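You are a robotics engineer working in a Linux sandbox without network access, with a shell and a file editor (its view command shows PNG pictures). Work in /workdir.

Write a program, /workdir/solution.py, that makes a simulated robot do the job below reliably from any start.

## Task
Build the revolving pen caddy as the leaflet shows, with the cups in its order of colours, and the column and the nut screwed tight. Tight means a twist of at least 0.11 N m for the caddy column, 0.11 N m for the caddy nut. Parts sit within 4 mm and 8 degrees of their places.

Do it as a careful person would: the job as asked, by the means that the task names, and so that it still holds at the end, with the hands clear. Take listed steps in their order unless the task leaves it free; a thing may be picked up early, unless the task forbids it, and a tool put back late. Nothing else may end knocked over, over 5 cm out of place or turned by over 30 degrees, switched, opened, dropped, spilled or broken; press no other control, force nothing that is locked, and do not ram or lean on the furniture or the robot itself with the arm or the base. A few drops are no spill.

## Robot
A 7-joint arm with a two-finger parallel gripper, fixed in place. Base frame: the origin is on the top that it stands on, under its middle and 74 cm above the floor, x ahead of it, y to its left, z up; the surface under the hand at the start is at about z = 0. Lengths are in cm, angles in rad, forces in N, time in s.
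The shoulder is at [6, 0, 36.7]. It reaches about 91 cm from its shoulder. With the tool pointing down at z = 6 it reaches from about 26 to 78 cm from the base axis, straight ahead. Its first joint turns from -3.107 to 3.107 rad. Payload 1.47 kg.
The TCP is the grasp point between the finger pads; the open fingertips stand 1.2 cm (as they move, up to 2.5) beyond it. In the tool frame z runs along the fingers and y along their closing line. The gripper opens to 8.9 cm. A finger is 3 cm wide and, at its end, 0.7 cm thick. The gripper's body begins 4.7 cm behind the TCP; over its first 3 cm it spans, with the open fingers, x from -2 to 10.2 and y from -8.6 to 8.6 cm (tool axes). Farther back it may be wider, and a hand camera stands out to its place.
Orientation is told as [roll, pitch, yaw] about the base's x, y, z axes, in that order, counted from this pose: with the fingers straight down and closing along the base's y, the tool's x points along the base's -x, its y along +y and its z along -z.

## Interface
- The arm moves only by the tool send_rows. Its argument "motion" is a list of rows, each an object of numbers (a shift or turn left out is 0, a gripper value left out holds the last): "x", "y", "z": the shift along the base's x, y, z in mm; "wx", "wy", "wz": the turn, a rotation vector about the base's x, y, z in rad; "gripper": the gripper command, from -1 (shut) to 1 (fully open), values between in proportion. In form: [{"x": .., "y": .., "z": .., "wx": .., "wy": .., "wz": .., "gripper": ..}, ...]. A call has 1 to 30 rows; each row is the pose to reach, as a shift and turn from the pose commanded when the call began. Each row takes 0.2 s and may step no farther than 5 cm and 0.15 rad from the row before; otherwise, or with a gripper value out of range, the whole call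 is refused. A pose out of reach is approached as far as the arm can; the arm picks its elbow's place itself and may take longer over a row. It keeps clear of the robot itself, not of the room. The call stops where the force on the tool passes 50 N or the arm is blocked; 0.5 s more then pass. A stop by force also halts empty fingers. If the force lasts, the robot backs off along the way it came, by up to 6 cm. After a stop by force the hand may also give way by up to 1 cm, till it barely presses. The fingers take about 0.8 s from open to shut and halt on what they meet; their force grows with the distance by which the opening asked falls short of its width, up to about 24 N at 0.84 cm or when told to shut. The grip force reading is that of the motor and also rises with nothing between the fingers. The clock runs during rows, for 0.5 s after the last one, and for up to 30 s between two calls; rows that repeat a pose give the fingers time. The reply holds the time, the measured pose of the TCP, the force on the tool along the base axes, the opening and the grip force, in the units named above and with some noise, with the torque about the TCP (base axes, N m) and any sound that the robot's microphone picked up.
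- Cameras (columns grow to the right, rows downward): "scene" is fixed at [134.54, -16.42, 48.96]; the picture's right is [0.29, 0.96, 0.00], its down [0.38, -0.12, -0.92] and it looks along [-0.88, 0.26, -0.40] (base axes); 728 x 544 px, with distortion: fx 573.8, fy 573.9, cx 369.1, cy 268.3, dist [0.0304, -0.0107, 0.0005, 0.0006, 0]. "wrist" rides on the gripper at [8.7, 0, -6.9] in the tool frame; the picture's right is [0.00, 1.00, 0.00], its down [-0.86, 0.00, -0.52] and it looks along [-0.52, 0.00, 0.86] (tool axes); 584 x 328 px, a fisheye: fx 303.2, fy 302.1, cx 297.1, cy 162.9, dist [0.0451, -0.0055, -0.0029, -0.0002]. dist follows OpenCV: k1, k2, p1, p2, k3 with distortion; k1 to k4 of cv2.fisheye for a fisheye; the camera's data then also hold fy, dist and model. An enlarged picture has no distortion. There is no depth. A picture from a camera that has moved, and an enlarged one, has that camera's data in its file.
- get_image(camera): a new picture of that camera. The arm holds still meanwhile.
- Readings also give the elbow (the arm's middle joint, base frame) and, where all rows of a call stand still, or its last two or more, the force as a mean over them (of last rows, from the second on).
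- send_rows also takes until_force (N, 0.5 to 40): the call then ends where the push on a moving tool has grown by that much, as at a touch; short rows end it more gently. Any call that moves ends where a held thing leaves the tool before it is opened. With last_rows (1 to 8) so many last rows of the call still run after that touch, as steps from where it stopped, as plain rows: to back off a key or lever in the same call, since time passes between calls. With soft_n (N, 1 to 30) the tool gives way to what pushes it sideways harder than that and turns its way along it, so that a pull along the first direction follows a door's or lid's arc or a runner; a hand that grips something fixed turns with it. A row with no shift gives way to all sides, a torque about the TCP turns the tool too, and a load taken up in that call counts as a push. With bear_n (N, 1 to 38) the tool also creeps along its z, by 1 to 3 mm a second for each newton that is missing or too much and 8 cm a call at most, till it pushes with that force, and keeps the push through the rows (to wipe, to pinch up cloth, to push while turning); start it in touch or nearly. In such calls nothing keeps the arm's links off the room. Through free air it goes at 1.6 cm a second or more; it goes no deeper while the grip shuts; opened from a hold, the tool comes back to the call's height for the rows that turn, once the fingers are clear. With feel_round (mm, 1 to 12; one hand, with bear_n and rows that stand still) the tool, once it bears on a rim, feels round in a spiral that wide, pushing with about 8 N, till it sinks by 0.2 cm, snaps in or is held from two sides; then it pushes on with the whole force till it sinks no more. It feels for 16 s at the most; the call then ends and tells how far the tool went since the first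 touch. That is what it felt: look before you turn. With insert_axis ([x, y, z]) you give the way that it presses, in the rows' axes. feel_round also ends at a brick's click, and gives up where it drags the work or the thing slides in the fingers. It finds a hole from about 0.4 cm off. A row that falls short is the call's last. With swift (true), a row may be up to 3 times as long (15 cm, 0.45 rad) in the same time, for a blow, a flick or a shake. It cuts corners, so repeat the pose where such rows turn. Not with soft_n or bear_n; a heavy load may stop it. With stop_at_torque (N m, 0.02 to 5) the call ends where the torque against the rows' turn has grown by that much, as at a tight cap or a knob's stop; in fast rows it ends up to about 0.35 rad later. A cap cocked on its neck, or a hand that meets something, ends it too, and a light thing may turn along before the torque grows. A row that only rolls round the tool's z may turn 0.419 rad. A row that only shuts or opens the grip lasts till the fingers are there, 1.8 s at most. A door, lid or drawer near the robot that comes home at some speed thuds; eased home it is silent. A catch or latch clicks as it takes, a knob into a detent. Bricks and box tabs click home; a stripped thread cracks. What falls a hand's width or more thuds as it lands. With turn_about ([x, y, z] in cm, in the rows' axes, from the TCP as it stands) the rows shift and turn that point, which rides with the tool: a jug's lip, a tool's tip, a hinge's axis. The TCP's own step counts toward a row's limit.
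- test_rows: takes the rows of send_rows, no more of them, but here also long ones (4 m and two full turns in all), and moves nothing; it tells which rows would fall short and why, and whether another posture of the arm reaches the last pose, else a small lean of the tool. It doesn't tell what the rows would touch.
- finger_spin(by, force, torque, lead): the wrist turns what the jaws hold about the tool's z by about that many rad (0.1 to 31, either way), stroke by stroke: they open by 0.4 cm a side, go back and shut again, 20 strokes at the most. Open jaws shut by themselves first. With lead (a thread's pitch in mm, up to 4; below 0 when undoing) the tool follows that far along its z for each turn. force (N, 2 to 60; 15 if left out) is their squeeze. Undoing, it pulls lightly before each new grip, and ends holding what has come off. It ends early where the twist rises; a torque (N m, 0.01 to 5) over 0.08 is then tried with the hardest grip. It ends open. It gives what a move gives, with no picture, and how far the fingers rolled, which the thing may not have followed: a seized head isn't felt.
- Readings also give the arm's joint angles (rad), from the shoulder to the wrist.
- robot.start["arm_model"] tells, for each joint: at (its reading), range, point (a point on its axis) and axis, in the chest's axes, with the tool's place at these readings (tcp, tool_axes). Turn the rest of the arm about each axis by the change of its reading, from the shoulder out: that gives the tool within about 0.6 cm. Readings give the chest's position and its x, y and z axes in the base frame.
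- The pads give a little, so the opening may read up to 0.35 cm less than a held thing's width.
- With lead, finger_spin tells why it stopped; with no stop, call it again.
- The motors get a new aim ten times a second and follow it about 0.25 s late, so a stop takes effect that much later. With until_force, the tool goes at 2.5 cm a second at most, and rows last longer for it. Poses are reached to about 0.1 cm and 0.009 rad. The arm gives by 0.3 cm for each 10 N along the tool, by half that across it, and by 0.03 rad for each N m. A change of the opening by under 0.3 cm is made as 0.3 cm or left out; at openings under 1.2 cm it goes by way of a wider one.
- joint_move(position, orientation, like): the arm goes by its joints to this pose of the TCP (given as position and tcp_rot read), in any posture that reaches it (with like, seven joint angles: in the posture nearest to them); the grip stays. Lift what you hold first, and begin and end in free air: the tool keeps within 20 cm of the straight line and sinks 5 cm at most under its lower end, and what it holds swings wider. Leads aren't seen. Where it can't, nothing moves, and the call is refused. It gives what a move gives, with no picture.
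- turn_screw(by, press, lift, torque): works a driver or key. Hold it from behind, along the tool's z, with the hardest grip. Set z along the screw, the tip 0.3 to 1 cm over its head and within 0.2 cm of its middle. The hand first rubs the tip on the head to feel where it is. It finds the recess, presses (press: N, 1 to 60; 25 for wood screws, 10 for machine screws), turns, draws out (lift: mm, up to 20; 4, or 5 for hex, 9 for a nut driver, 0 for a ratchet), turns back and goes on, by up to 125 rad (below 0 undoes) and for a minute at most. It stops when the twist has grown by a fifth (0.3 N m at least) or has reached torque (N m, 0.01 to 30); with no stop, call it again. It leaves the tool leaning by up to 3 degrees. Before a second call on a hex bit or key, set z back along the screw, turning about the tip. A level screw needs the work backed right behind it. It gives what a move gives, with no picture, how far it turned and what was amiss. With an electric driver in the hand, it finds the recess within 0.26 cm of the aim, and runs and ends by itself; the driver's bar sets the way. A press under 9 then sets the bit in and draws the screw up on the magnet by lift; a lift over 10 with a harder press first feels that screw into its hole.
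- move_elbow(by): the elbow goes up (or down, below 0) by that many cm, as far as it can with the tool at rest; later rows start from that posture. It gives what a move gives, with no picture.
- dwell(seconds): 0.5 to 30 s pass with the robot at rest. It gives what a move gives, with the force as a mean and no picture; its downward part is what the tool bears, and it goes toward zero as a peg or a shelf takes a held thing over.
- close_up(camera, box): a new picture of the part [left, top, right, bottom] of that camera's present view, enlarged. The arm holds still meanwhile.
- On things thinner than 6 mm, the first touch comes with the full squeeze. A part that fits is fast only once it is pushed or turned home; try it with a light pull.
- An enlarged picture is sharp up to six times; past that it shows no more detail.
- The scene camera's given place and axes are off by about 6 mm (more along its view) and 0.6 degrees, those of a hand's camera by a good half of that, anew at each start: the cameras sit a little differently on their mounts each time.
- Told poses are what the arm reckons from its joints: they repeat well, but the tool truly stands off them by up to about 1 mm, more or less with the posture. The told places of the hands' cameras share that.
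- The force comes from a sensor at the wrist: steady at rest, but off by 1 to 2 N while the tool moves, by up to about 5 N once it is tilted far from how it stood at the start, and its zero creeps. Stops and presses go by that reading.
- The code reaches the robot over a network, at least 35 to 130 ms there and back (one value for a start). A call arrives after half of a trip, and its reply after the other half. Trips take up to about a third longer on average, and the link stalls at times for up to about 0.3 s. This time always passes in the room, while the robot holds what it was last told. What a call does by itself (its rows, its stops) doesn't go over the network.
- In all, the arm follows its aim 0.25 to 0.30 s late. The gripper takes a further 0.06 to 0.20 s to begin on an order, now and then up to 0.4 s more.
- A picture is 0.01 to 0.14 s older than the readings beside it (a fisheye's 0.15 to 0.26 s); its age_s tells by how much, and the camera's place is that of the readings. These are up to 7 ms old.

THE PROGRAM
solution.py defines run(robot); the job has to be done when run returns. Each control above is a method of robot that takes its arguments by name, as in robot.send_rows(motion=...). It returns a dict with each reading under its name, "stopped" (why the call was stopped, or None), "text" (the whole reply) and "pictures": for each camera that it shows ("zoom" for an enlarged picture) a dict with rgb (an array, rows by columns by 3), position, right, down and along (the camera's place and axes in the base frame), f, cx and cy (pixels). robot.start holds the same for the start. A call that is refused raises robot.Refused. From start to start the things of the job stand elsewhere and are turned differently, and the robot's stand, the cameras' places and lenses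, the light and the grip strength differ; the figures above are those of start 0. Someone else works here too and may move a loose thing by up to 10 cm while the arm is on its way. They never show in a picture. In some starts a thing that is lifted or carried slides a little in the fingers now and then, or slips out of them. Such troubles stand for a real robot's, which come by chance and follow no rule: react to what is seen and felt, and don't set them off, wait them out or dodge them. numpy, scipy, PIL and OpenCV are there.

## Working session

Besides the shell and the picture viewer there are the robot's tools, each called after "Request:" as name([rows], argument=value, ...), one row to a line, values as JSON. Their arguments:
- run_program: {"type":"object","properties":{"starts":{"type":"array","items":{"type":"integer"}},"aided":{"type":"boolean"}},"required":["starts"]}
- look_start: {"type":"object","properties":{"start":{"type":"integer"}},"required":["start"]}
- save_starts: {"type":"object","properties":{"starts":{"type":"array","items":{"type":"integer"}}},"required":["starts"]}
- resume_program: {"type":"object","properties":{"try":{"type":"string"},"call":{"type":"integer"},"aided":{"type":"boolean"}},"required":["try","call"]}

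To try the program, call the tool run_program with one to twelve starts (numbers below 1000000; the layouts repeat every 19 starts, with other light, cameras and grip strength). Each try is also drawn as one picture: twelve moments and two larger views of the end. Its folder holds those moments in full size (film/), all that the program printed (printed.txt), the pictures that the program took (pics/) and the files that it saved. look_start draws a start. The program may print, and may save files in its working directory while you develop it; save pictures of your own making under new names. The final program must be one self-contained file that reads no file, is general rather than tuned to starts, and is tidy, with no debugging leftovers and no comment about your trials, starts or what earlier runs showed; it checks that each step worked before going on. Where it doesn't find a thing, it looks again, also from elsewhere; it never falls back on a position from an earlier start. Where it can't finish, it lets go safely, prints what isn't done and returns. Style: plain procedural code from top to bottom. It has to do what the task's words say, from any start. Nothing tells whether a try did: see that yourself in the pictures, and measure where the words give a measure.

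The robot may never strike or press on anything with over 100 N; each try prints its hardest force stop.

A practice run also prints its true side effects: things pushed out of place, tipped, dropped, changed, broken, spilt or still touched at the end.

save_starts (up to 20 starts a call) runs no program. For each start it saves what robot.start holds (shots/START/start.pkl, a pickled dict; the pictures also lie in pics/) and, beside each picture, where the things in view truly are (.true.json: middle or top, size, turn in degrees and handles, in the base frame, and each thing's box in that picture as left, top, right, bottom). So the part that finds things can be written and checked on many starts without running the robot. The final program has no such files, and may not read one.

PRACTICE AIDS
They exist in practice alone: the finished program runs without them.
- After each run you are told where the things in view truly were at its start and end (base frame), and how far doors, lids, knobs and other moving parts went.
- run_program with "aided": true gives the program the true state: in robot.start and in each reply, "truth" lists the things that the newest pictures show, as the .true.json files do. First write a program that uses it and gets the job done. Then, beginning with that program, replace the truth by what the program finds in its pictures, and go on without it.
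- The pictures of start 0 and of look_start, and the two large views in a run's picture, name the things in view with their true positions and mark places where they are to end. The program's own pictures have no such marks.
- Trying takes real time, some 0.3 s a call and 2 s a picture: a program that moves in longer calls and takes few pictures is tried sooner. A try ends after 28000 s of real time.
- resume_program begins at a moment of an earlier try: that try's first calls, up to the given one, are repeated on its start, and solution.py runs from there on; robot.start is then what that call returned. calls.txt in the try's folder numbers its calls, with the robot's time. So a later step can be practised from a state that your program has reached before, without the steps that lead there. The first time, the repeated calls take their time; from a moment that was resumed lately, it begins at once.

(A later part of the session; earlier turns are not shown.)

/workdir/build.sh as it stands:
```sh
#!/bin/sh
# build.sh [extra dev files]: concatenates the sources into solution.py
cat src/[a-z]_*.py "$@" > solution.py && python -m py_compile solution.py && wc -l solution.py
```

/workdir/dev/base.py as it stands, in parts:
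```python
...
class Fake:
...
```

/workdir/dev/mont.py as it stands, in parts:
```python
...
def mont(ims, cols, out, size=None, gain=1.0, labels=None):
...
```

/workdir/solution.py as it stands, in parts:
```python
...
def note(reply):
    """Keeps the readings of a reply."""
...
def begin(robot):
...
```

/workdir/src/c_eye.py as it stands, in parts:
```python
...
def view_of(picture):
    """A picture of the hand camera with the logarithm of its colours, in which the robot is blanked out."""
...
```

Request:
run_program(starts=[1,2,3,5,6,9,11,13,14,17,18,0], aided=true)

```text
start 1: the program ran to its end; ended at 152 s after 105 calls; force stops 0; side effects: none; picture: runs/009_start1/film.png
truly, at the start (base frame, cm): bearing ring middle [52.1, -14.4, 1.5], turned -99.0 degrees; large deck middle [30.5, -13.5, 2.5], turned 90.0 degrees; brass collar middle [52.5, -22.8, 1.4], turned 37.0 degrees; small deck middle [46.5, -3.5, 2.1], turned 90.0 degrees; red pen cup middle [33.0, 39.0, 4.9], turned 90.0 degrees; yellow pen cup middle [40.4, 23.9, 4.9], turned -89.0 degrees; green pen cup middle [43.9, 50.0, 2.4], turned -2.0 degrees; blue pen cup middle [24.5, 39.0, 4.9], turned 90.0 degrees; orange pen cup middle [34.7, 31.9, 4.9], turned 147.0 degrees; clip pot middle [51.4, 33.9, 2.4], turned -98.0 degrees; clip pot middle [45.4, 5.5, 2.4], turned 8.0 degrees; clip pot middle [31.8, 46.2, 1.5], turned -109.0 degrees; clip pot middle [25.8, 19.7, 2.4], turned 111.0 degrees; caddy column middle [41.5, 30.0, 6.8], turned 90.0 degrees; caddy nut middle [26.8, 26.6, 2.4], turned 159.0 degrees; caddy foot middle [31.5, 10.0, 5.0], turned 90.0 degrees
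truly, at the end (base frame, cm): bearing ring middle [52.1, -14.4, 1.5], turned -99.0 degrees; large deck middle [30.5, -13.5, 2.5], turned 90.0 degrees; brass collar middle [52.5, -22.8, 1.4], turned 37.0 degrees; small deck middle [46.5, -3.5, 2.1], turned 90.0 degrees; red pen cup middle [33.0, 39.0, 4.9], turned 90.0 degrees; yellow pen cup middle [40.4, 23.9, 4.9], turned -89.0 degrees; green pen cup middle [43.9, 50.0, 2.4], turned -2.0 degrees; blue pen cup middle [24.5, 39.0, 4.9], turned 90.0 degrees; orange pen cup middle [34.7, 31.9, 4.9], turned 147.0 degrees; clip pot middle [51.4, 33.9, 2.4], turned -98.0 degrees; clip pot middle [45.4, 5.5, 2.4], turned 8.0 degrees; clip pot middle [31.8, 46.2, 1.5], turned -109.0 degrees; clip pot middle [25.8, 19.7, 2.4], turned 111.0 degrees; caddy column middle [41.5, 30.0, 6.8], turned 90.0 degrees; caddy nut middle [26.8, 26.6, 2.4], turned 159.0 degrees; caddy foot middle [31.5, 10.0, 5.0], turned 90.0 degrees
mount [ 0.278  0.163 -0.664  0.002 -0.004 -0.003] 7
{'name': 'leaflet', 'centre': [4.9, 44.0, 13.3], 'size': [42.0, 19.3, 26.5], 'yaw': 81.0, 'tilt': 0, 'foot_top_z': [0.0, 26.5]}
calls 106 cpu 6

start 2: the program ran to its end; ended at 68 s after 51 calls; force stops 0; side effects: none; picture: runs/009_start2/film.png
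truly, at the start (base frame, cm): bearing ring middle [38.7, -14.5, 1.5], turned 98.0 degrees; large deck middle [25.5, -13.5, 2.5], turned 90.0 degrees; brass collar middle [48.8, -23.9, 1.0], turned -86.0 degrees; small deck middle [41.5, -3.5, 2.1], turned 90.0 degrees; red pen cup middle [43.9, 39.3, 4.9], turned -63.0 degrees; yellow pen cup middle [17.3, 31.4, 4.9], turned 16.0 degrees; green pen cup middle [27.8, 39.3, 4.9], turned 169.0 degrees; blue pen cup middle [19.5, 39.0, 4.9], turned 90.0 degrees; orange pen cup middle [26.8, 30.9, 4.9], turned -173.0 degrees; clip pot middle [38.7, 23.7, 2.4], turned -121.0 degrees; clip pot middle [49.5, 21.7, 1.9], turned -95.0 degrees; clip pot middle [29.9, 22.2, 2.4], turned 108.0 degrees; clip pot middle [42.8, 32.6, 2.4], turned 150.0 degrees; caddy column middle [36.5, 30.0, 6.8], turned 90.0 degrees; caddy nut middle [21.9, 23.9, 2.4], turned 124.0 degrees; caddy kit board middle [31.5, 10.0, 1.5], turned 90.0 degrees
truly, at the end (base frame, cm): bearing ring middle [38.7, -14.5, 1.5], turned 98.0 degrees; large deck middle [25.5, -13.5, 2.5], turned 90.0 degrees; brass collar middle [48.8, -23.9, 1.0], turned -86.0 degrees; small deck middle [41.5, -3.5, 2.1], turned 90.0 degrees; red pen cup middle [43.9, 39.3, 4.9], turned -63.0 degrees; yellow pen cup middle [17.3, 31.4, 4.9], turned 16.0 degrees; green pen cup middle [27.8, 39.3, 4.9], turned 169.0 degrees; blue pen cup middle [19.5, 39.0, 4.9], turned 90.0 degrees; orange pen cup middle [26.8, 30.9, 4.9], turned -173.0 degrees; clip pot middle [38.7, 23.7, 2.4], turned -121.0 degrees; clip pot middle [49.5, 21.7, 1.9], turned -95.0 degrees; clip pot middle [29.9, 22.2, 2.4], turned 108.0 degrees; clip pot middle [42.8, 32.6, 2.4], turned 150.0 degrees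; caddy column middle [36.5, 30.0, 6.8], turned 90.0 degrees; caddy nut middle [21.9, 23.9, 2.4], turned 124.0 degrees; caddy foot middle [26.5, 10.0, 5.0], turned 90.0 degrees
mount [ 0.001  0.057 -0.71   0.002 -0.007  0.006] 7
calls 52 cpu 3

start 3: the program ran to its end; ended at 60 s after 44 calls; force stops 0; side effects: none; picture: runs/009_start3/film.png
truly, at the start (base frame, cm): bearing ring middle [33.2, -0.2, 1.5], turned -105.0 degrees; large deck middle [35.4, -13.5, 2.5], turned 90.0 degrees; brass collar middle [55.6, -12.5, 1.4], turned 139.0 degrees; small deck middle [51.4, -3.5, 2.1], turned 90.0 degrees; red pen cup middle [39.9, 22.1, 4.9], turned 13.0 degrees; yellow pen cup middle [52.5, 6.5, 4.9], turned 102.0 degrees; green pen cup middle [46.4, 50.3, 2.4], turned 173.0 degrees; blue pen cup middle [29.4, 39.0, 4.9], turned 90.0 degrees; orange pen cup middle [48.7, 13.9, 4.9], turned 34.0 degrees; clip pot middle [46.2, 22.3, 2.4], turned 0.0 degrees; clip pot middle [56.8, 16.4, 2.4], turned -87.0 degrees; clip pot middle [38.4, 34.6, 2.4], turned 50.0 degrees; clip pot middle [39.1, 0.5, 2.4], turned -91.0 degrees; caddy column middle [46.4, 30.0, 6.8], turned 90.0 degrees; caddy nut middle [33.0, 25.3, 2.4], turned 65.0 degrees; leaflet middle [6.9, 36.5, 13.3], turned 105.0 degrees
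truly, at the end (base frame, cm): bearing ring middle [33.2, -0.2, 1.5], turned -105.0 degrees; large deck middle [35.4, -13.5, 2.5], turned 90.0 degrees; brass collar middle [55.6, -12.5, 1.4], turned 139.0 degrees; small deck middle [51.4, -3.5, 2.1], turned 90.0 degrees; red pen cup middle [39.9, 22.1, 4.9], turned 13.0 degrees; yellow pen cup middle [52.5, 6.5, 4.9], turned 102.0 degrees; green pen cup middle [46.4, 50.3, 2.4], turned 173.0 degrees; blue pen cup middle [29.4, 39.0, 4.9], turned 90.0 degrees; orange pen cup middle [48.7, 13.9, 4.9], turned 34.0 degrees; clip pot middle [46.2, 22.3, 2.4], turned 0.0 degrees; clip pot middle [56.8, 16.4, 2.4], turned -87.0 degrees; clip pot middle [38.4, 34.6, 2.4], turned 50.0 degrees; clip pot middle [39.1, 0.5, 2.4], turned -91.0 degrees; caddy column middle [46.4, 30.0, 6.8], turned 90.0 degrees; caddy nut middle [33.0, 25.3, 2.4], turned 65.0 degrees; caddy foot middle [36.4, 10.0, 5.0], turned 90.0 degrees
mount [-0.234  0.143 -0.489  0.005  0.001  0.001] 7
{'name': 'leaflet', 'centre': [6.9, 36.5, 13.3], 'size': [42.0, 19.3, 26.5], 'yaw': 105.0, 'tilt': 0, 'foot_top_z': [0.0, 26.5]}
calls 45 cpu 3

start 5: the program ran to its end; ended at 68 s after 51 calls; force stops 0; side effects: none; picture: runs/009_start5/film.png
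truly, at the start (base frame, cm): bearing ring middle [51.6, 24.7, 1.2], turned 40.0 degrees; large deck middle [34.6, 8.5, 2.5], turned 135.0 degrees; brass collar middle [23.5, 16.3, 1.4], turned 7.0 degrees; small deck middle [38.9, 26.9, 2.1], turned 135.0 degrees; red pen cup middle [16.9, 43.1, 4.9], turned 66.0 degrees; yellow pen cup middle [6.5, 43.8, 4.9], turned 14.0 degrees; green pen cup middle [1.3, 50.6, 4.9], turned 2.0 degrees; blue pen cup middle [-6.7, 41.4, 4.9], turned 135.0 degrees; orange pen cup middle [8.7, 31.2, 4.9], turned -64.0 degrees; clip pot middle [13.9, 60.3, 2.4], turned -41.0 degrees; clip pot middle [34.2, 43.0, 1.9], turned 69.0 degrees; clip pot middle [33.1, 34.1, 2.4], turned 35.0 degrees; clip pot middle [24.7, 38.3, 2.4], turned 134.0 degrees; caddy column middle [11.6, 47.0, 6.8], turned 135.0 degrees; caddy nut middle [16.3, 52.8, 2.4], turned -161.0 degrees; caddy kit board middle [22.3, 29.4, 1.5], turned 135.0 degrees
truly, at the end (base frame, cm): bearing ring middle [51.6, 24.7, 1.2], turned 40.0 degrees; large deck middle [34.6, 8.5, 2.5], turned 135.0 degrees; brass collar middle [23.5, 16.3, 1.4], turned 7.0 degrees; small deck middle [38.9, 26.9, 2.1], turned 135.0 degrees; red pen cup middle [16.9, 43.1, 4.9], turned 66.0 degrees; yellow pen cup middle [6.5, 43.8, 4.9], turned 14.0 degrees; green pen cup middle [1.3, 50.6, 4.9], turned 2.0 degrees; blue pen cup middle [-6.7, 41.4, 4.9], turned 135.0 degrees; orange pen cup middle [8.7, 31.2, 4.9], turned -64.0 degrees; clip pot middle [13.9, 60.3, 2.4], turned -41.0 degrees; clip pot middle [34.2, 43.0, 1.9], turned 69.0 degrees; clip pot middle [33.1, 34.1, 2.4], turned 35.0 degrees; clip pot middle [24.7, 38.3, 2.4], turned 134.0 degrees; caddy column middle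 [11.6, 47.0, 6.8], turned 135.0 degrees; caddy nut middle [16.3, 52.8, 2.4], turned -161.0 degrees; caddy foot middle [18.7, 25.8, 5.0], turned 135.0 degrees
mount [-0.068 -0.085 -0.825 -0.005  0.003 -0.008] 7
{'name': 'leaflet', 'centre': [-31.3, 52.4, 13.3], 'size': [42.0, 19.3, 26.5], 'yaw': 120.0, 'tilt': 0, 'foot_top_z': [0.0, 26.5]}
calls 52 cpu 3

start 6: the program ran to its end; ended at 140 s after 100 calls; force stops 0; side effects: none; picture: runs/009_start6/film.png
truly, at the start (base frame, cm): bearing ring middle [74.5, 20.7, 1.5], turned 22.0 degrees; large deck middle [73.5, 5.5, 2.5], turned -180.0 degrees; brass collar middle [80.1, 27.9, 1.4], turned -70.0 degrees; small deck middle [63.9, 25.1, 2.1], turned 86.0 degrees; red pen cup middle [37.4, 22.8, 4.9], turned 16.0 degrees; yellow pen cup middle [30.0, -0.5, 4.9], turned -180.0 degrees; green pen cup middle [26.6, 27.2, 4.9], turned -83.0 degrees; blue pen cup middle [21.0, -0.5, 4.9], turned -180.0 degrees; orange pen cup middle [19.0, 5.7, 4.9], turned 177.0 degrees; clip pot middle [60.3, 0.5, 2.4], turned -164.0 degrees; clip pot middle [19.8, 21.9, 2.4], turned 101.0 degrees; clip pot middle [53.1, 17.9, 2.4], turned -139.0 degrees; clip pot middle [37.5, 12.9, 2.4], turned 120.0 degrees; caddy column middle [30.0, 16.5, 6.8], turned -180.0 degrees; caddy nut middle [38.7, 2.1, 2.4], turned -56.0 degrees; caddy foot middle [50.0, 6.5, 5.0], turned -180.0 degrees
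truly, at the end (base frame, cm): bearing ring middle [74.5, 20.7, 1.5], turned 22.0 degrees; large deck middle [73.5, 5.5, 2.5], turned -180.0 degrees; brass collar middle [80.1, 27.9, 1.4], turned -70.0 degrees; small deck middle [63.9, 25.1, 2.1], turned 86.0 degrees; red pen cup middle [37.4, 22.8, 4.9], turned 16.0 degrees; yellow pen cup middle [30.0, -0.5, 4.9], turned -180.0 degrees; green pen cup middle [26.6, 27.2, 4.9], turned -83.0 degrees; blue pen cup middle [21.0, -0.5, 4.9], turned -180.0 degrees; orange pen cup middle [19.0, 5.7, 4.9], turned 177.0 degrees; clip pot middle [60.3, 0.5, 2.4], turned -164.0 degrees; clip pot middle [19.8, 21.9, 2.4], turned 101.0 degrees; clip pot middle [53.1, 17.9, 2.4], turned -139.0 degrees; clip pot middle [37.5, 12.9, 2.4], turned 120.0 degrees; caddy column middle [30.0, 16.5, 6.8], turned -180.0 degrees; caddy nut middle [38.7, 2.1, 2.4], turned -56.0 degrees; caddy foot middle [50.0, 6.5, 5.0], turned -180.0 degrees
mount [ 0.316  0.006 -0.968  0.002  0.002 -0.001] 7
{'name': 'leaflet', 'centre': [24.9, -24.5, 13.3], 'size': [42.0, 19.3, 26.5], 'yaw': 177.0, 'tilt': 0, 'foot_top_z': [0.0, 26.5]}
calls 101 cpu 5

start 9: the program ran to its end; ended at 78 s after 59 calls; force stops 0; side effects: none; picture: runs/009_start9/film.png
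truly, at the start (base frame, cm): bearing ring middle [55.5, -49.8, 1.5], turned 135.0 degrees; large deck middle [41.7, -62.2, 2.5], turned 135.0 degrees; brass collar middle [66.3, -53.6, 1.0], turned -155.0 degrees; small deck middle [46.0, -43.8, 2.1], turned 135.0 degrees; red pen cup middle [24.0, -19.2, 4.9], turned 136.0 degrees; yellow pen cup middle [34.9, -37.7, 4.9], turned 116.0 degrees; green pen cup middle [8.3, -16.9, 4.9], turned -107.0 degrees; blue pen cup middle [0.4, -29.3, 4.9], turned 135.0 degrees; orange pen cup middle [17.3, -34.5, 4.9], turned 40.0 degrees; clip pot middle [43.7, -28.3, 1.6], turned 140.0 degrees; clip pot middle [10.9, -26.9, 2.4], turned 54.0 degrees; clip pot middle [32.8, -51.3, 2.4], turned -145.0 degrees; clip pot middle [24.3, -8.8, 1.6], turned 139.0 degrees; caddy column middle [18.7, -23.7, 6.8], turned 135.0 degrees; caddy nut middle [-3.1, -22.6, 1.5], turned 138.0 degrees
truly, at the end (base frame, cm): bearing ring middle [55.5, -49.8, 1.5], turned 135.0 degrees; large deck middle [41.7, -62.2, 2.5], turned 135.0 degrees; brass collar middle [66.3, -53.6, 1.0], turned -155.0 degrees; small deck middle [46.0, -43.8, 2.1], turned 135.0 degrees; red pen cup middle [24.0, -19.2, 4.9], turned 136.0 degrees; yellow pen cup middle [34.9, -37.7, 4.9], turned 116.0 degrees; green pen cup middle [8.3, -16.9, 4.9], turned -107.0 degrees; blue pen cup middle [0.4, -29.3, 4.9], turned 135.0 degrees; orange pen cup middle [17.3, -34.5, 4.9], turned 40.0 degrees; clip pot middle [43.7, -28.3, 1.6], turned 140.0 degrees; clip pot middle [10.9, -26.9, 2.4], turned 54.0 degrees; clip pot middle [32.8, -51.3, 2.4], turned -145.0 degrees; clip pot middle [24.3, -8.8, 1.6], turned 139.0 degrees; caddy column middle [18.7, -23.7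, 6.8], turned 135.0 degrees; caddy nut middle [-3.1, -22.6, 1.5], turned 138.0 degrees; caddy foot middle [25.8, -44.9, 5.0], turned 135.0 degrees
mount [ 0.062 -0.167  0.053 -0.005  0.002  0.003] 7
calls 60 cpu 4

start 11: the program ran to its end; ended at 68 s after 50 calls; force stops 0; side effects: none; picture: runs/009_start11/film.png
truly, at the start (base frame, cm): bearing ring middle [55.8, 15.9, 1.5], turned -145.0 degrees; large deck middle [34.6, 8.5, 2.5], turned 135.0 degrees; brass collar middle [47.7, 14.7, 1.4], turned -125.0 degrees; small deck middle [38.9, 26.9, 2.1], turned 135.0 degrees; red pen cup middle [4.1, 40.4, 4.9], turned -64.0 degrees; yellow pen cup middle [-0.9, 32.9, 4.9], turned -148.0 degrees; green pen cup middle [26.0, 48.1, 4.9], turned -87.0 degrees; blue pen cup middle [-6.7, 41.4, 4.9], turned 135.0 degrees; orange pen cup middle [3.4, 57.3, 4.9], turned 27.0 degrees; clip pot middle [43.7, 19.0, 2.4], turned 37.0 degrees; clip pot middle [16.0, 60.5, 2.0], turned -50.0 degrees; clip pot middle [11.2, 36.0, 2.4], turned -100.0 degrees; clip pot middle [5.3, 64.7, 1.6], turned 47.0 degrees; caddy column middle [11.6, 47.0, 6.8], turned 135.0 degrees; caddy nut middle [16.5, 43.6, 2.4], turned -31.0 degrees; caddy foot middle [18.7, 25.8, 5.0], turned 135.0 degrees
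truly, at the end (base frame, cm): bearing ring middle [55.8, 15.9, 1.5], turned -145.0 degrees; large deck middle [34.6, 8.5, 2.5], turned 135.0 degrees; brass collar middle [47.7, 14.7, 1.4], turned -125.0 degrees; small deck middle [38.9, 26.9, 2.1], turned 135.0 degrees; red pen cup middle [4.1, 40.4, 4.9], turned -64.0 degrees; yellow pen cup middle [-0.9, 32.9, 4.9], turned -148.0 degrees; green pen cup middle [26.0, 48.1, 4.9], turned -87.0 degrees; blue pen cup middle [-6.7, 41.4, 4.9], turned 135.0 degrees; orange pen cup middle [3.4, 57.3, 4.9], turned 27.0 degrees; clip pot middle [43.7, 19.0, 2.4], turned 37.0 degrees; clip pot middle [16.0, 60.5, 2.0], turned -50.0 degrees; clip pot middle [11.2, 36.0, 2.4], turned -100.0 degrees; clip pot middle [5.3, 64.7, 1.6], turned 47.0 degrees; caddy column middle [11.6, 47.0, 6.8], turned 135.0 degrees; caddy nut middle [16.5, 43.6, 2.4], turned -31.0 degrees; caddy foot middle [18.7, 25.8, 5.0], turned 135.0 degrees
mount [-0.173 -0.179 -0.727 -0.    -0.006  0.002] 7
{'name': 'leaflet', 'centre': [-26.1, 40.1, 13.3], 'size': [42.0, 19.3, 26.5], 'yaw': 136.0, 'tilt': 0, 'foot_top_z': [0.0, 26.5]}
calls 51 cpu 3

start 13: the program ran to its end; ended at 76 s after 56 calls; force stops 0; side effects: none; picture: runs/009_start13/film.png
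truly, at the start (base frame, cm): bearing ring middle [44.0, -14.5, 1.5], turned 90.0 degrees; large deck middle [25.5, -13.5, 2.5], turned 90.0 degrees; brass collar middle [43.7, -22.1, 1.4], turned 130.0 degrees; small deck middle [41.5, -3.5, 2.1], turned 90.0 degrees; red pen cup middle [27.3, 50.6, 2.4], turned 177.0 degrees; yellow pen cup middle [22.1, 30.1, 4.9], turned 111.0 degrees; green pen cup middle [35.8, 41.9, 4.9], turned -177.0 degrees; blue pen cup middle [19.5, 39.0, 4.9], turned 90.0 degrees; orange pen cup middle [43.2, 28.1, 4.9], turned 48.0 degrees; clip pot middle [26.2, 19.0, 2.4], turned 91.0 degrees; clip pot middle [49.8, 12.9, 1.9], turned 107.0 degrees; clip pot middle [36.2, 21.6, 2.4], turned -24.0 degrees; clip pot middle [51.0, 42.7, 1.6], turned -95.0 degrees; caddy column middle [36.5, 30.0, 6.8], turned 90.0 degrees; caddy nut middle [39.1, 14.9, 2.4], turned 96.0 degrees; caddy foot middle [26.5, 10.0, 5.0], turned 90.0 degrees
truly, at the end (base frame, cm): bearing ring middle [44.0, -14.5, 1.5], turned 90.0 degrees; large deck middle [25.5, -13.5, 2.5], turned 90.0 degrees; brass collar middle [43.7, -22.1, 1.4], turned 130.0 degrees; small deck middle [41.5, -3.5, 2.1], turned 90.0 degrees; red pen cup middle [27.3, 50.6, 2.4], turned 177.0 degrees; yellow pen cup middle [22.1, 30.1, 4.9], turned 111.0 degrees; green pen cup middle [35.8, 41.9, 4.9], turned -177.0 degrees; blue pen cup middle [19.5, 39.0, 4.9], turned 90.0 degrees; orange pen cup middle [43.2, 28.1, 4.9], turned 48.0 degrees; clip pot middle [26.2, 19.0, 2.4], turned 91.0 degrees; clip pot middle [49.8, 12.9, 1.9], turned 107.0 degrees; clip pot middle [36.2, 21.6, 2.4], turned -24.0 degrees; clip pot middle [51.0, 42.7, 1.6], turned -95.0 degrees; caddy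 column middle [36.5, 30.0, 6.8], turned 90.0 degrees; caddy nut middle [39.1, 14.9, 2.4], turned 96.0 degrees; caddy foot middle [26.5, 10.0, 5.0], turned 90.0 degrees
mount [ 3.670e-01  2.520e-01 -1.298e+00 -7.000e-03  1.000e-03 -4.000e-03] 7
calls 57 cpu 4

start 14: the program ran to its end; ended at 62 s after 46 calls; force stops 0; side effects: none; picture: runs/009_start14/film.png
truly, at the start (base frame, cm): bearing ring middle [62.8, -52.2, 1.5], turned 140.0 degrees; large deck middle [41.7, -62.2, 2.5], turned 135.0 degrees; brass collar middle [52.1, -51.1, 1.4], turned -121.0 degrees; small deck middle [46.0, -43.8, 2.1], turned 135.0 degrees; red pen cup middle [29.4, -22.0, 4.9], turned -137.0 degrees; yellow pen cup middle [13.0, -31.2, 4.9], turned -121.0 degrees; green pen cup middle [33.0, -36.6, 4.9], turned -28.0 degrees; blue pen cup middle [0.4, -29.3, 4.9], turned 135.0 degrees; orange pen cup middle [22.5, -32.1, 4.9], turned 157.0 degrees; clip pot middle [40.0, -34.3, 2.4], turned 135.0 degrees; clip pot middle [37.0, -23.2, 1.9], turned 97.0 degrees; clip pot middle [19.5, -17.8, 2.4], turned -166.0 degrees; clip pot middle [8.1, -37.7, 2.4], turned 30.0 degrees; caddy column middle [18.7, -23.7, 6.8], turned 135.0 degrees; caddy nut middle [13.9, -22.8, 2.4], turned -132.0 degrees
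truly, at the end (base frame, cm): bearing ring middle [62.8, -52.2, 1.5], turned 140.0 degrees; large deck middle [41.7, -62.2, 2.5], turned 135.0 degrees; brass collar middle [52.1, -51.1, 1.4], turned -121.0 degrees; small deck middle [46.0, -43.8, 2.1], turned 135.0 degrees; red pen cup middle [29.4, -22.0, 4.9], turned -137.0 degrees; yellow pen cup middle [13.0, -31.2, 4.9], turned -121.0 degrees; green pen cup middle [33.0, -36.6, 4.9], turned -28.0 degrees; blue pen cup middle [0.4, -29.3, 4.9], turned 135.0 degrees; orange pen cup middle [22.5, -32.1, 4.9], turned 157.0 degrees; clip pot middle [40.0, -34.3, 2.4], turned 135.0 degrees; clip pot middle [37.0, -23.2, 1.9], turned 97.0 degrees; clip pot middle [19.5, -17.8, 2.4], turned -166.0 degrees; clip pot middle [8.1, -37.7, 2.4], turned 30.0 degrees; caddy column middle [18.7, -23.7, 6.8], turned 135.0 degrees; caddy nut middle [13.9, -22.8, 2.4], turned -132.0 degrees; caddy foot middle [25.8, -44.9, 5.0], turned 135.0 degrees
mount [-0.171 -0.025  0.131  0.007  0.008  0.007] 7
calls 47 cpu 3

start 17: the program ran to its end; ended at 142 s after 99 calls; force stops 0; side effects: none; picture: runs/009_start17/film.png
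truly, at the start (base frame, cm): bearing ring middle [75.4, 18.9, 1.2], turned 5.0 degrees; large deck middle [73.5, -4.5, 2.5], turned 180.0 degrees; brass collar middle [76.0, 10.7, 1.4], turned 38.0 degrees; small deck middle [61.5, 14.8, 2.1], turned -48.0 degrees; red pen cup middle [18.4, 0.9, 4.9], turned 63.0 degrees; yellow pen cup middle [38.8, -3.3, 4.9], turned -29.0 degrees; green pen cup middle [27.4, 15.2, 4.9], turned 172.0 degrees; blue pen cup middle [21.0, -10.5, 4.9], turned 180.0 degrees; orange pen cup middle [25.6, -4.1, 4.9], turned -180.0 degrees; clip pot middle [34.0, 17.7, 2.4], turned 79.0 degrees; clip pot middle [45.8, 14.0, 2.4], turned 180.0 degrees; clip pot middle [40.6, 17.6, 2.4], turned 48.0 degrees; clip pot middle [40.0, 6.8, 2.4], turned 22.0 degrees; caddy column middle [30.0, 6.5, 6.8], turned 180.0 degrees; caddy nut middle [20.3, 12.9, 2.4], turned -60.0 degrees; caddy kit board middle [50.0, 1.5, 1.5], turned 180.0 degrees
truly, at the end (base frame, cm): bearing ring middle [75.4, 18.9, 1.2], turned 5.0 degrees; large deck middle [73.5, -4.5, 2.5], turned 180.0 degrees; brass collar middle [76.0, 10.7, 1.4], turned 38.0 degrees; small deck middle [61.5, 14.8, 2.1], turned -48.0 degrees; red pen cup middle [18.4, 0.9, 4.9], turned 63.0 degrees; yellow pen cup middle [38.8, -3.3, 4.9], turned -29.0 degrees; green pen cup middle [27.4, 15.2, 4.9], turned 172.0 degrees; blue pen cup middle [21.0, -10.5, 4.9], turned 180.0 degrees; orange pen cup middle [25.6, -4.1, 4.9], turned -180.0 degrees; clip pot middle [34.0, 17.7, 2.4], turned 79.0 degrees; clip pot middle [45.8, 14.0, 2.4], turned 180.0 degrees; clip pot middle [40.6, 17.6, 2.4], turned 48.0 degrees; clip pot middle [40.0, 6.8, 2.4], turned 22.0 degrees; caddy column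 middle [30.0, 6.5, 6.8], turned 180.0 degrees; caddy nut middle [20.3, 12.9, 2.4], turned -60.0 degrees; caddy foot middle [50.0, -3.5, 5.0], turned 180.0 degrees
mount [-0.041  0.09  -0.546 -0.003 -0.002 -0.002] 7
{'name': 'leaflet', 'centre': [23.4, -30.8, 13.3], 'size': [42.0, 19.3, 26.5], 'yaw': 179.0, 'tilt': 0, 'foot_top_z': [0.0, 26.5]}
calls 100 cpu 6

start 18: the program ran to its end; ended at 81 s after 52 calls; force stops 0; side effects: none; picture: runs/009_start18/film.png
truly, at the start (base frame, cm): bearing ring middle [46.9, -15.7, 1.5], turned -24.0 degrees; large deck middle [25.5, -13.5, 2.5], turned 90.0 degrees; brass collar middle [46.4, -24.6, 1.1], turned 122.0 degrees; small deck middle [41.5, -3.5, 2.1], turned 90.0 degrees; red pen cup middle [49.9, 50.5, 2.4], turned 5.0 degrees; yellow pen cup middle [37.3, 7.2, 4.9], turned -141.0 degrees; green pen cup middle [27.0, 34.6, 4.9], turned -82.0 degrees; blue pen cup middle [19.5, 39.0, 4.9], turned 90.0 degrees; orange pen cup middle [29.3, 26.9, 4.9], turned 40.0 degrees; clip pot middle [46.0, 21.5, 2.4], turned -25.0 degrees; clip pot middle [21.3, 24.2, 2.4], turned 14.0 degrees; clip pot middle [38.5, 15.2, 2.4], turned -57.0 degrees; clip pot middle [38.1, 36.7, 2.4], turned -102.0 degrees; caddy column middle [36.5, 30.0, 6.8], turned 90.0 degrees; caddy nut middle [28.2, 44.6, 1.7], turned 90.0 degrees; leaflet middle [-1.1, 44.9, 13.3], turned 89.0 degrees
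truly, at the end (base frame, cm): bearing ring middle [46.9, -15.7, 1.5], turned -24.0 degrees; large deck middle [25.5, -13.5, 2.5], turned 90.0 degrees; brass collar middle [46.4, -24.6, 1.1], turned 122.0 degrees; small deck middle [41.5, -3.5, 2.1], turned 90.0 degrees; red pen cup middle [49.9, 50.5, 2.4], turned 5.0 degrees; yellow pen cup middle [37.3, 7.2, 4.9], turned -141.0 degrees; green pen cup middle [27.0, 34.6, 4.9], turned -82.0 degrees; blue pen cup middle [19.5, 39.0, 4.9], turned 90.0 degrees; orange pen cup middle [29.3, 26.9, 4.9], turned 40.0 degrees; clip pot middle [46.0, 21.5, 2.4], turned -25.0 degrees; clip pot middle [21.3, 24.2, 2.4], turned 14.0 degrees; clip pot middle [38.5, 15.2, 2.4], turned -57.0 degrees; clip pot middle [38.1, 36.7, 2.4], turned -102.0 degrees; caddy column middle [36.5, 30.0, 6.8], turned 90.0 degrees; caddy nut middle [28.2, 44.6, 1.7], turned 90.0 degrees; caddy foot middle [26.5, 10.0, 5.0], turned 90.0 degrees
mount [ 0.727  0.342 -0.068 -0.004  0.006  0.006] 7
{'name': 'leaflet', 'centre': [-1.1, 44.9, 13.3], 'size': [42.0, 19.3, 26.5], 'yaw': 89.0, 'tilt': 0, 'foot_top_z': [0.0, 26.5]}
calls 53 cpu 3

start 0: the program ran to its end; ended at 71 s after 44 calls; force stops 0; side effects: none; picture: runs/009_start0/film.png
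truly, at the start (base frame, cm): bearing ring middle [49.8, 1.1, 1.5], turned 2.0 degrees; large deck middle [26.5, 14.5, 2.5], turned 0.0 degrees; brass collar middle [25.8, 0.1, 1.4], turned -91.0 degrees; small deck middle [36.5, -1.5, 2.1], turned 0.0 degrees; red pen cup middle [70.6, 17.0, 4.9], turned -125.0 degrees; yellow pen cup middle [52.9, -5.8, 4.9], turned -32.0 degrees; green pen cup middle [82.7, -3.7, 4.9], turned 72.0 degrees; blue pen cup middle [79.0, 20.5, 4.9], turned 0.0 degrees; orange pen cup middle [79.8, 4.4, 4.9], turned -138.0 degrees; clip pot middle [62.5, 14.3, 2.4], turned 128.0 degrees; clip pot middle [40.5, 10.0, 2.4], turned -87.0 degrees; clip pot middle [64.2, -9.6, 1.9], turned 150.0 degrees; clip pot middle [65.3, 2.5, 2.4], turned 139.0 degrees; caddy column middle [70.0, 3.5, 6.8], turned 0.0 degrees; caddy nut middle [57.8, 3.5, 2.4], turned -131.0 degrees; yellow school t-shirt middle [17.0, 40.4, 3.2], its own corners (two of the hem, then the upper outer ends) [[15.5, 48.9, 0.2], [17.4, 41.2, 0.1], [7.1, 35.6, 0.1], [24.3, 46.1, 0.1]], the middle of its top edge [14.2, 31.4, 0.2], 20% lying open
truly, at the end (base frame, cm): bearing ring middle [49.8, 1.1, 1.5], turned 2.0 degrees; large deck middle [26.5, 14.5, 2.5], turned 0.0 degrees; brass collar middle [25.8, 0.1, 1.4], turned -91.0 degrees; small deck middle [36.5, -1.5, 2.1], turned 0.0 degrees; red pen cup middle [70.6, 17.0, 4.9], turned -125.0 degrees; yellow pen cup middle [52.9, -5.8, 4.9], turned -32.0 degrees; green pen cup middle [82.7, -3.7, 4.9], turned 72.0 degrees; blue pen cup middle [79.0, 20.5, 4.9], turned 0.0 degrees; orange pen cup middle [79.8, 4.4, 4.9], turned -138.0 degrees; clip pot middle [62.5, 14.3, 2.4], turned 128.0 degrees; clip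 pot middle [40.5, 10.0, 2.4], turned -87.0 degrees; clip pot middle [64.2, -9.6, 1.9], turned 150.0 degrees; clip pot middle [65.3, 2.5, 2.4], turned 139.0 degrees; caddy column middle [70.0, 3.5, 6.8], turned 0.0 degrees; caddy nut middle [57.8, 3.5, 2.4], turned -131.0 degrees; caddy foot middle [50.0, 13.5, 5.0], turned 0.0 degrees
mount [-0.166  0.205  0.471  0.001 -0.005  0.001] 7
calls 45 cpu 3
```

```bash
cd /workdir
cat >> dev/base.py <<'E'
def load(d):
    log, marks = pickle.load(open(f'/workdir/runs/{d}/log.pkl','rb'))
    for _,_,r,_ in log:
        if isinstance(r,dict):
            for p in r.get('pictures',{}).values(): p['rgb']=cv2.imdecode(p['rgb'],1)
    return log, marks
def load_views(d):
    log, marks = load(d); r=Fake(); r.start=log[0][2]; begin(r); V={}; T=[]
    for k,(n,kw,r,_) in enumerate(log):
        if not isinstance(r,dict): continue
        if 'position' in r: note(r)
        T+=r.get('truth',[])
        if n in('get_image','close_up'): V[k+1]=view_of(list(r['pictures'].values())[0])
    survey=[v for k,v in V.items() if k<=marks[0][0]]
    groups={}
    for m in marks[1:]: groups.setdefault(m[1],(m[2],[]))[1].append(V[m[0]])
    return survey, groups, T
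E
cat > dev/t11.py <<'E'
exec(open('dev/base.py').read())
ims=[]
for s in (1,):
    survey,G,T=load_views(f'009_start{s}')
    for k,(t,vs) in G.items():
        ims+= [v['rgb'] for v in vs[:2]]
mont(ims,5,'dev/a.png',size=(380,380),gain=1.4)
E
python dev/t11.py
```

```text
(no output)
```

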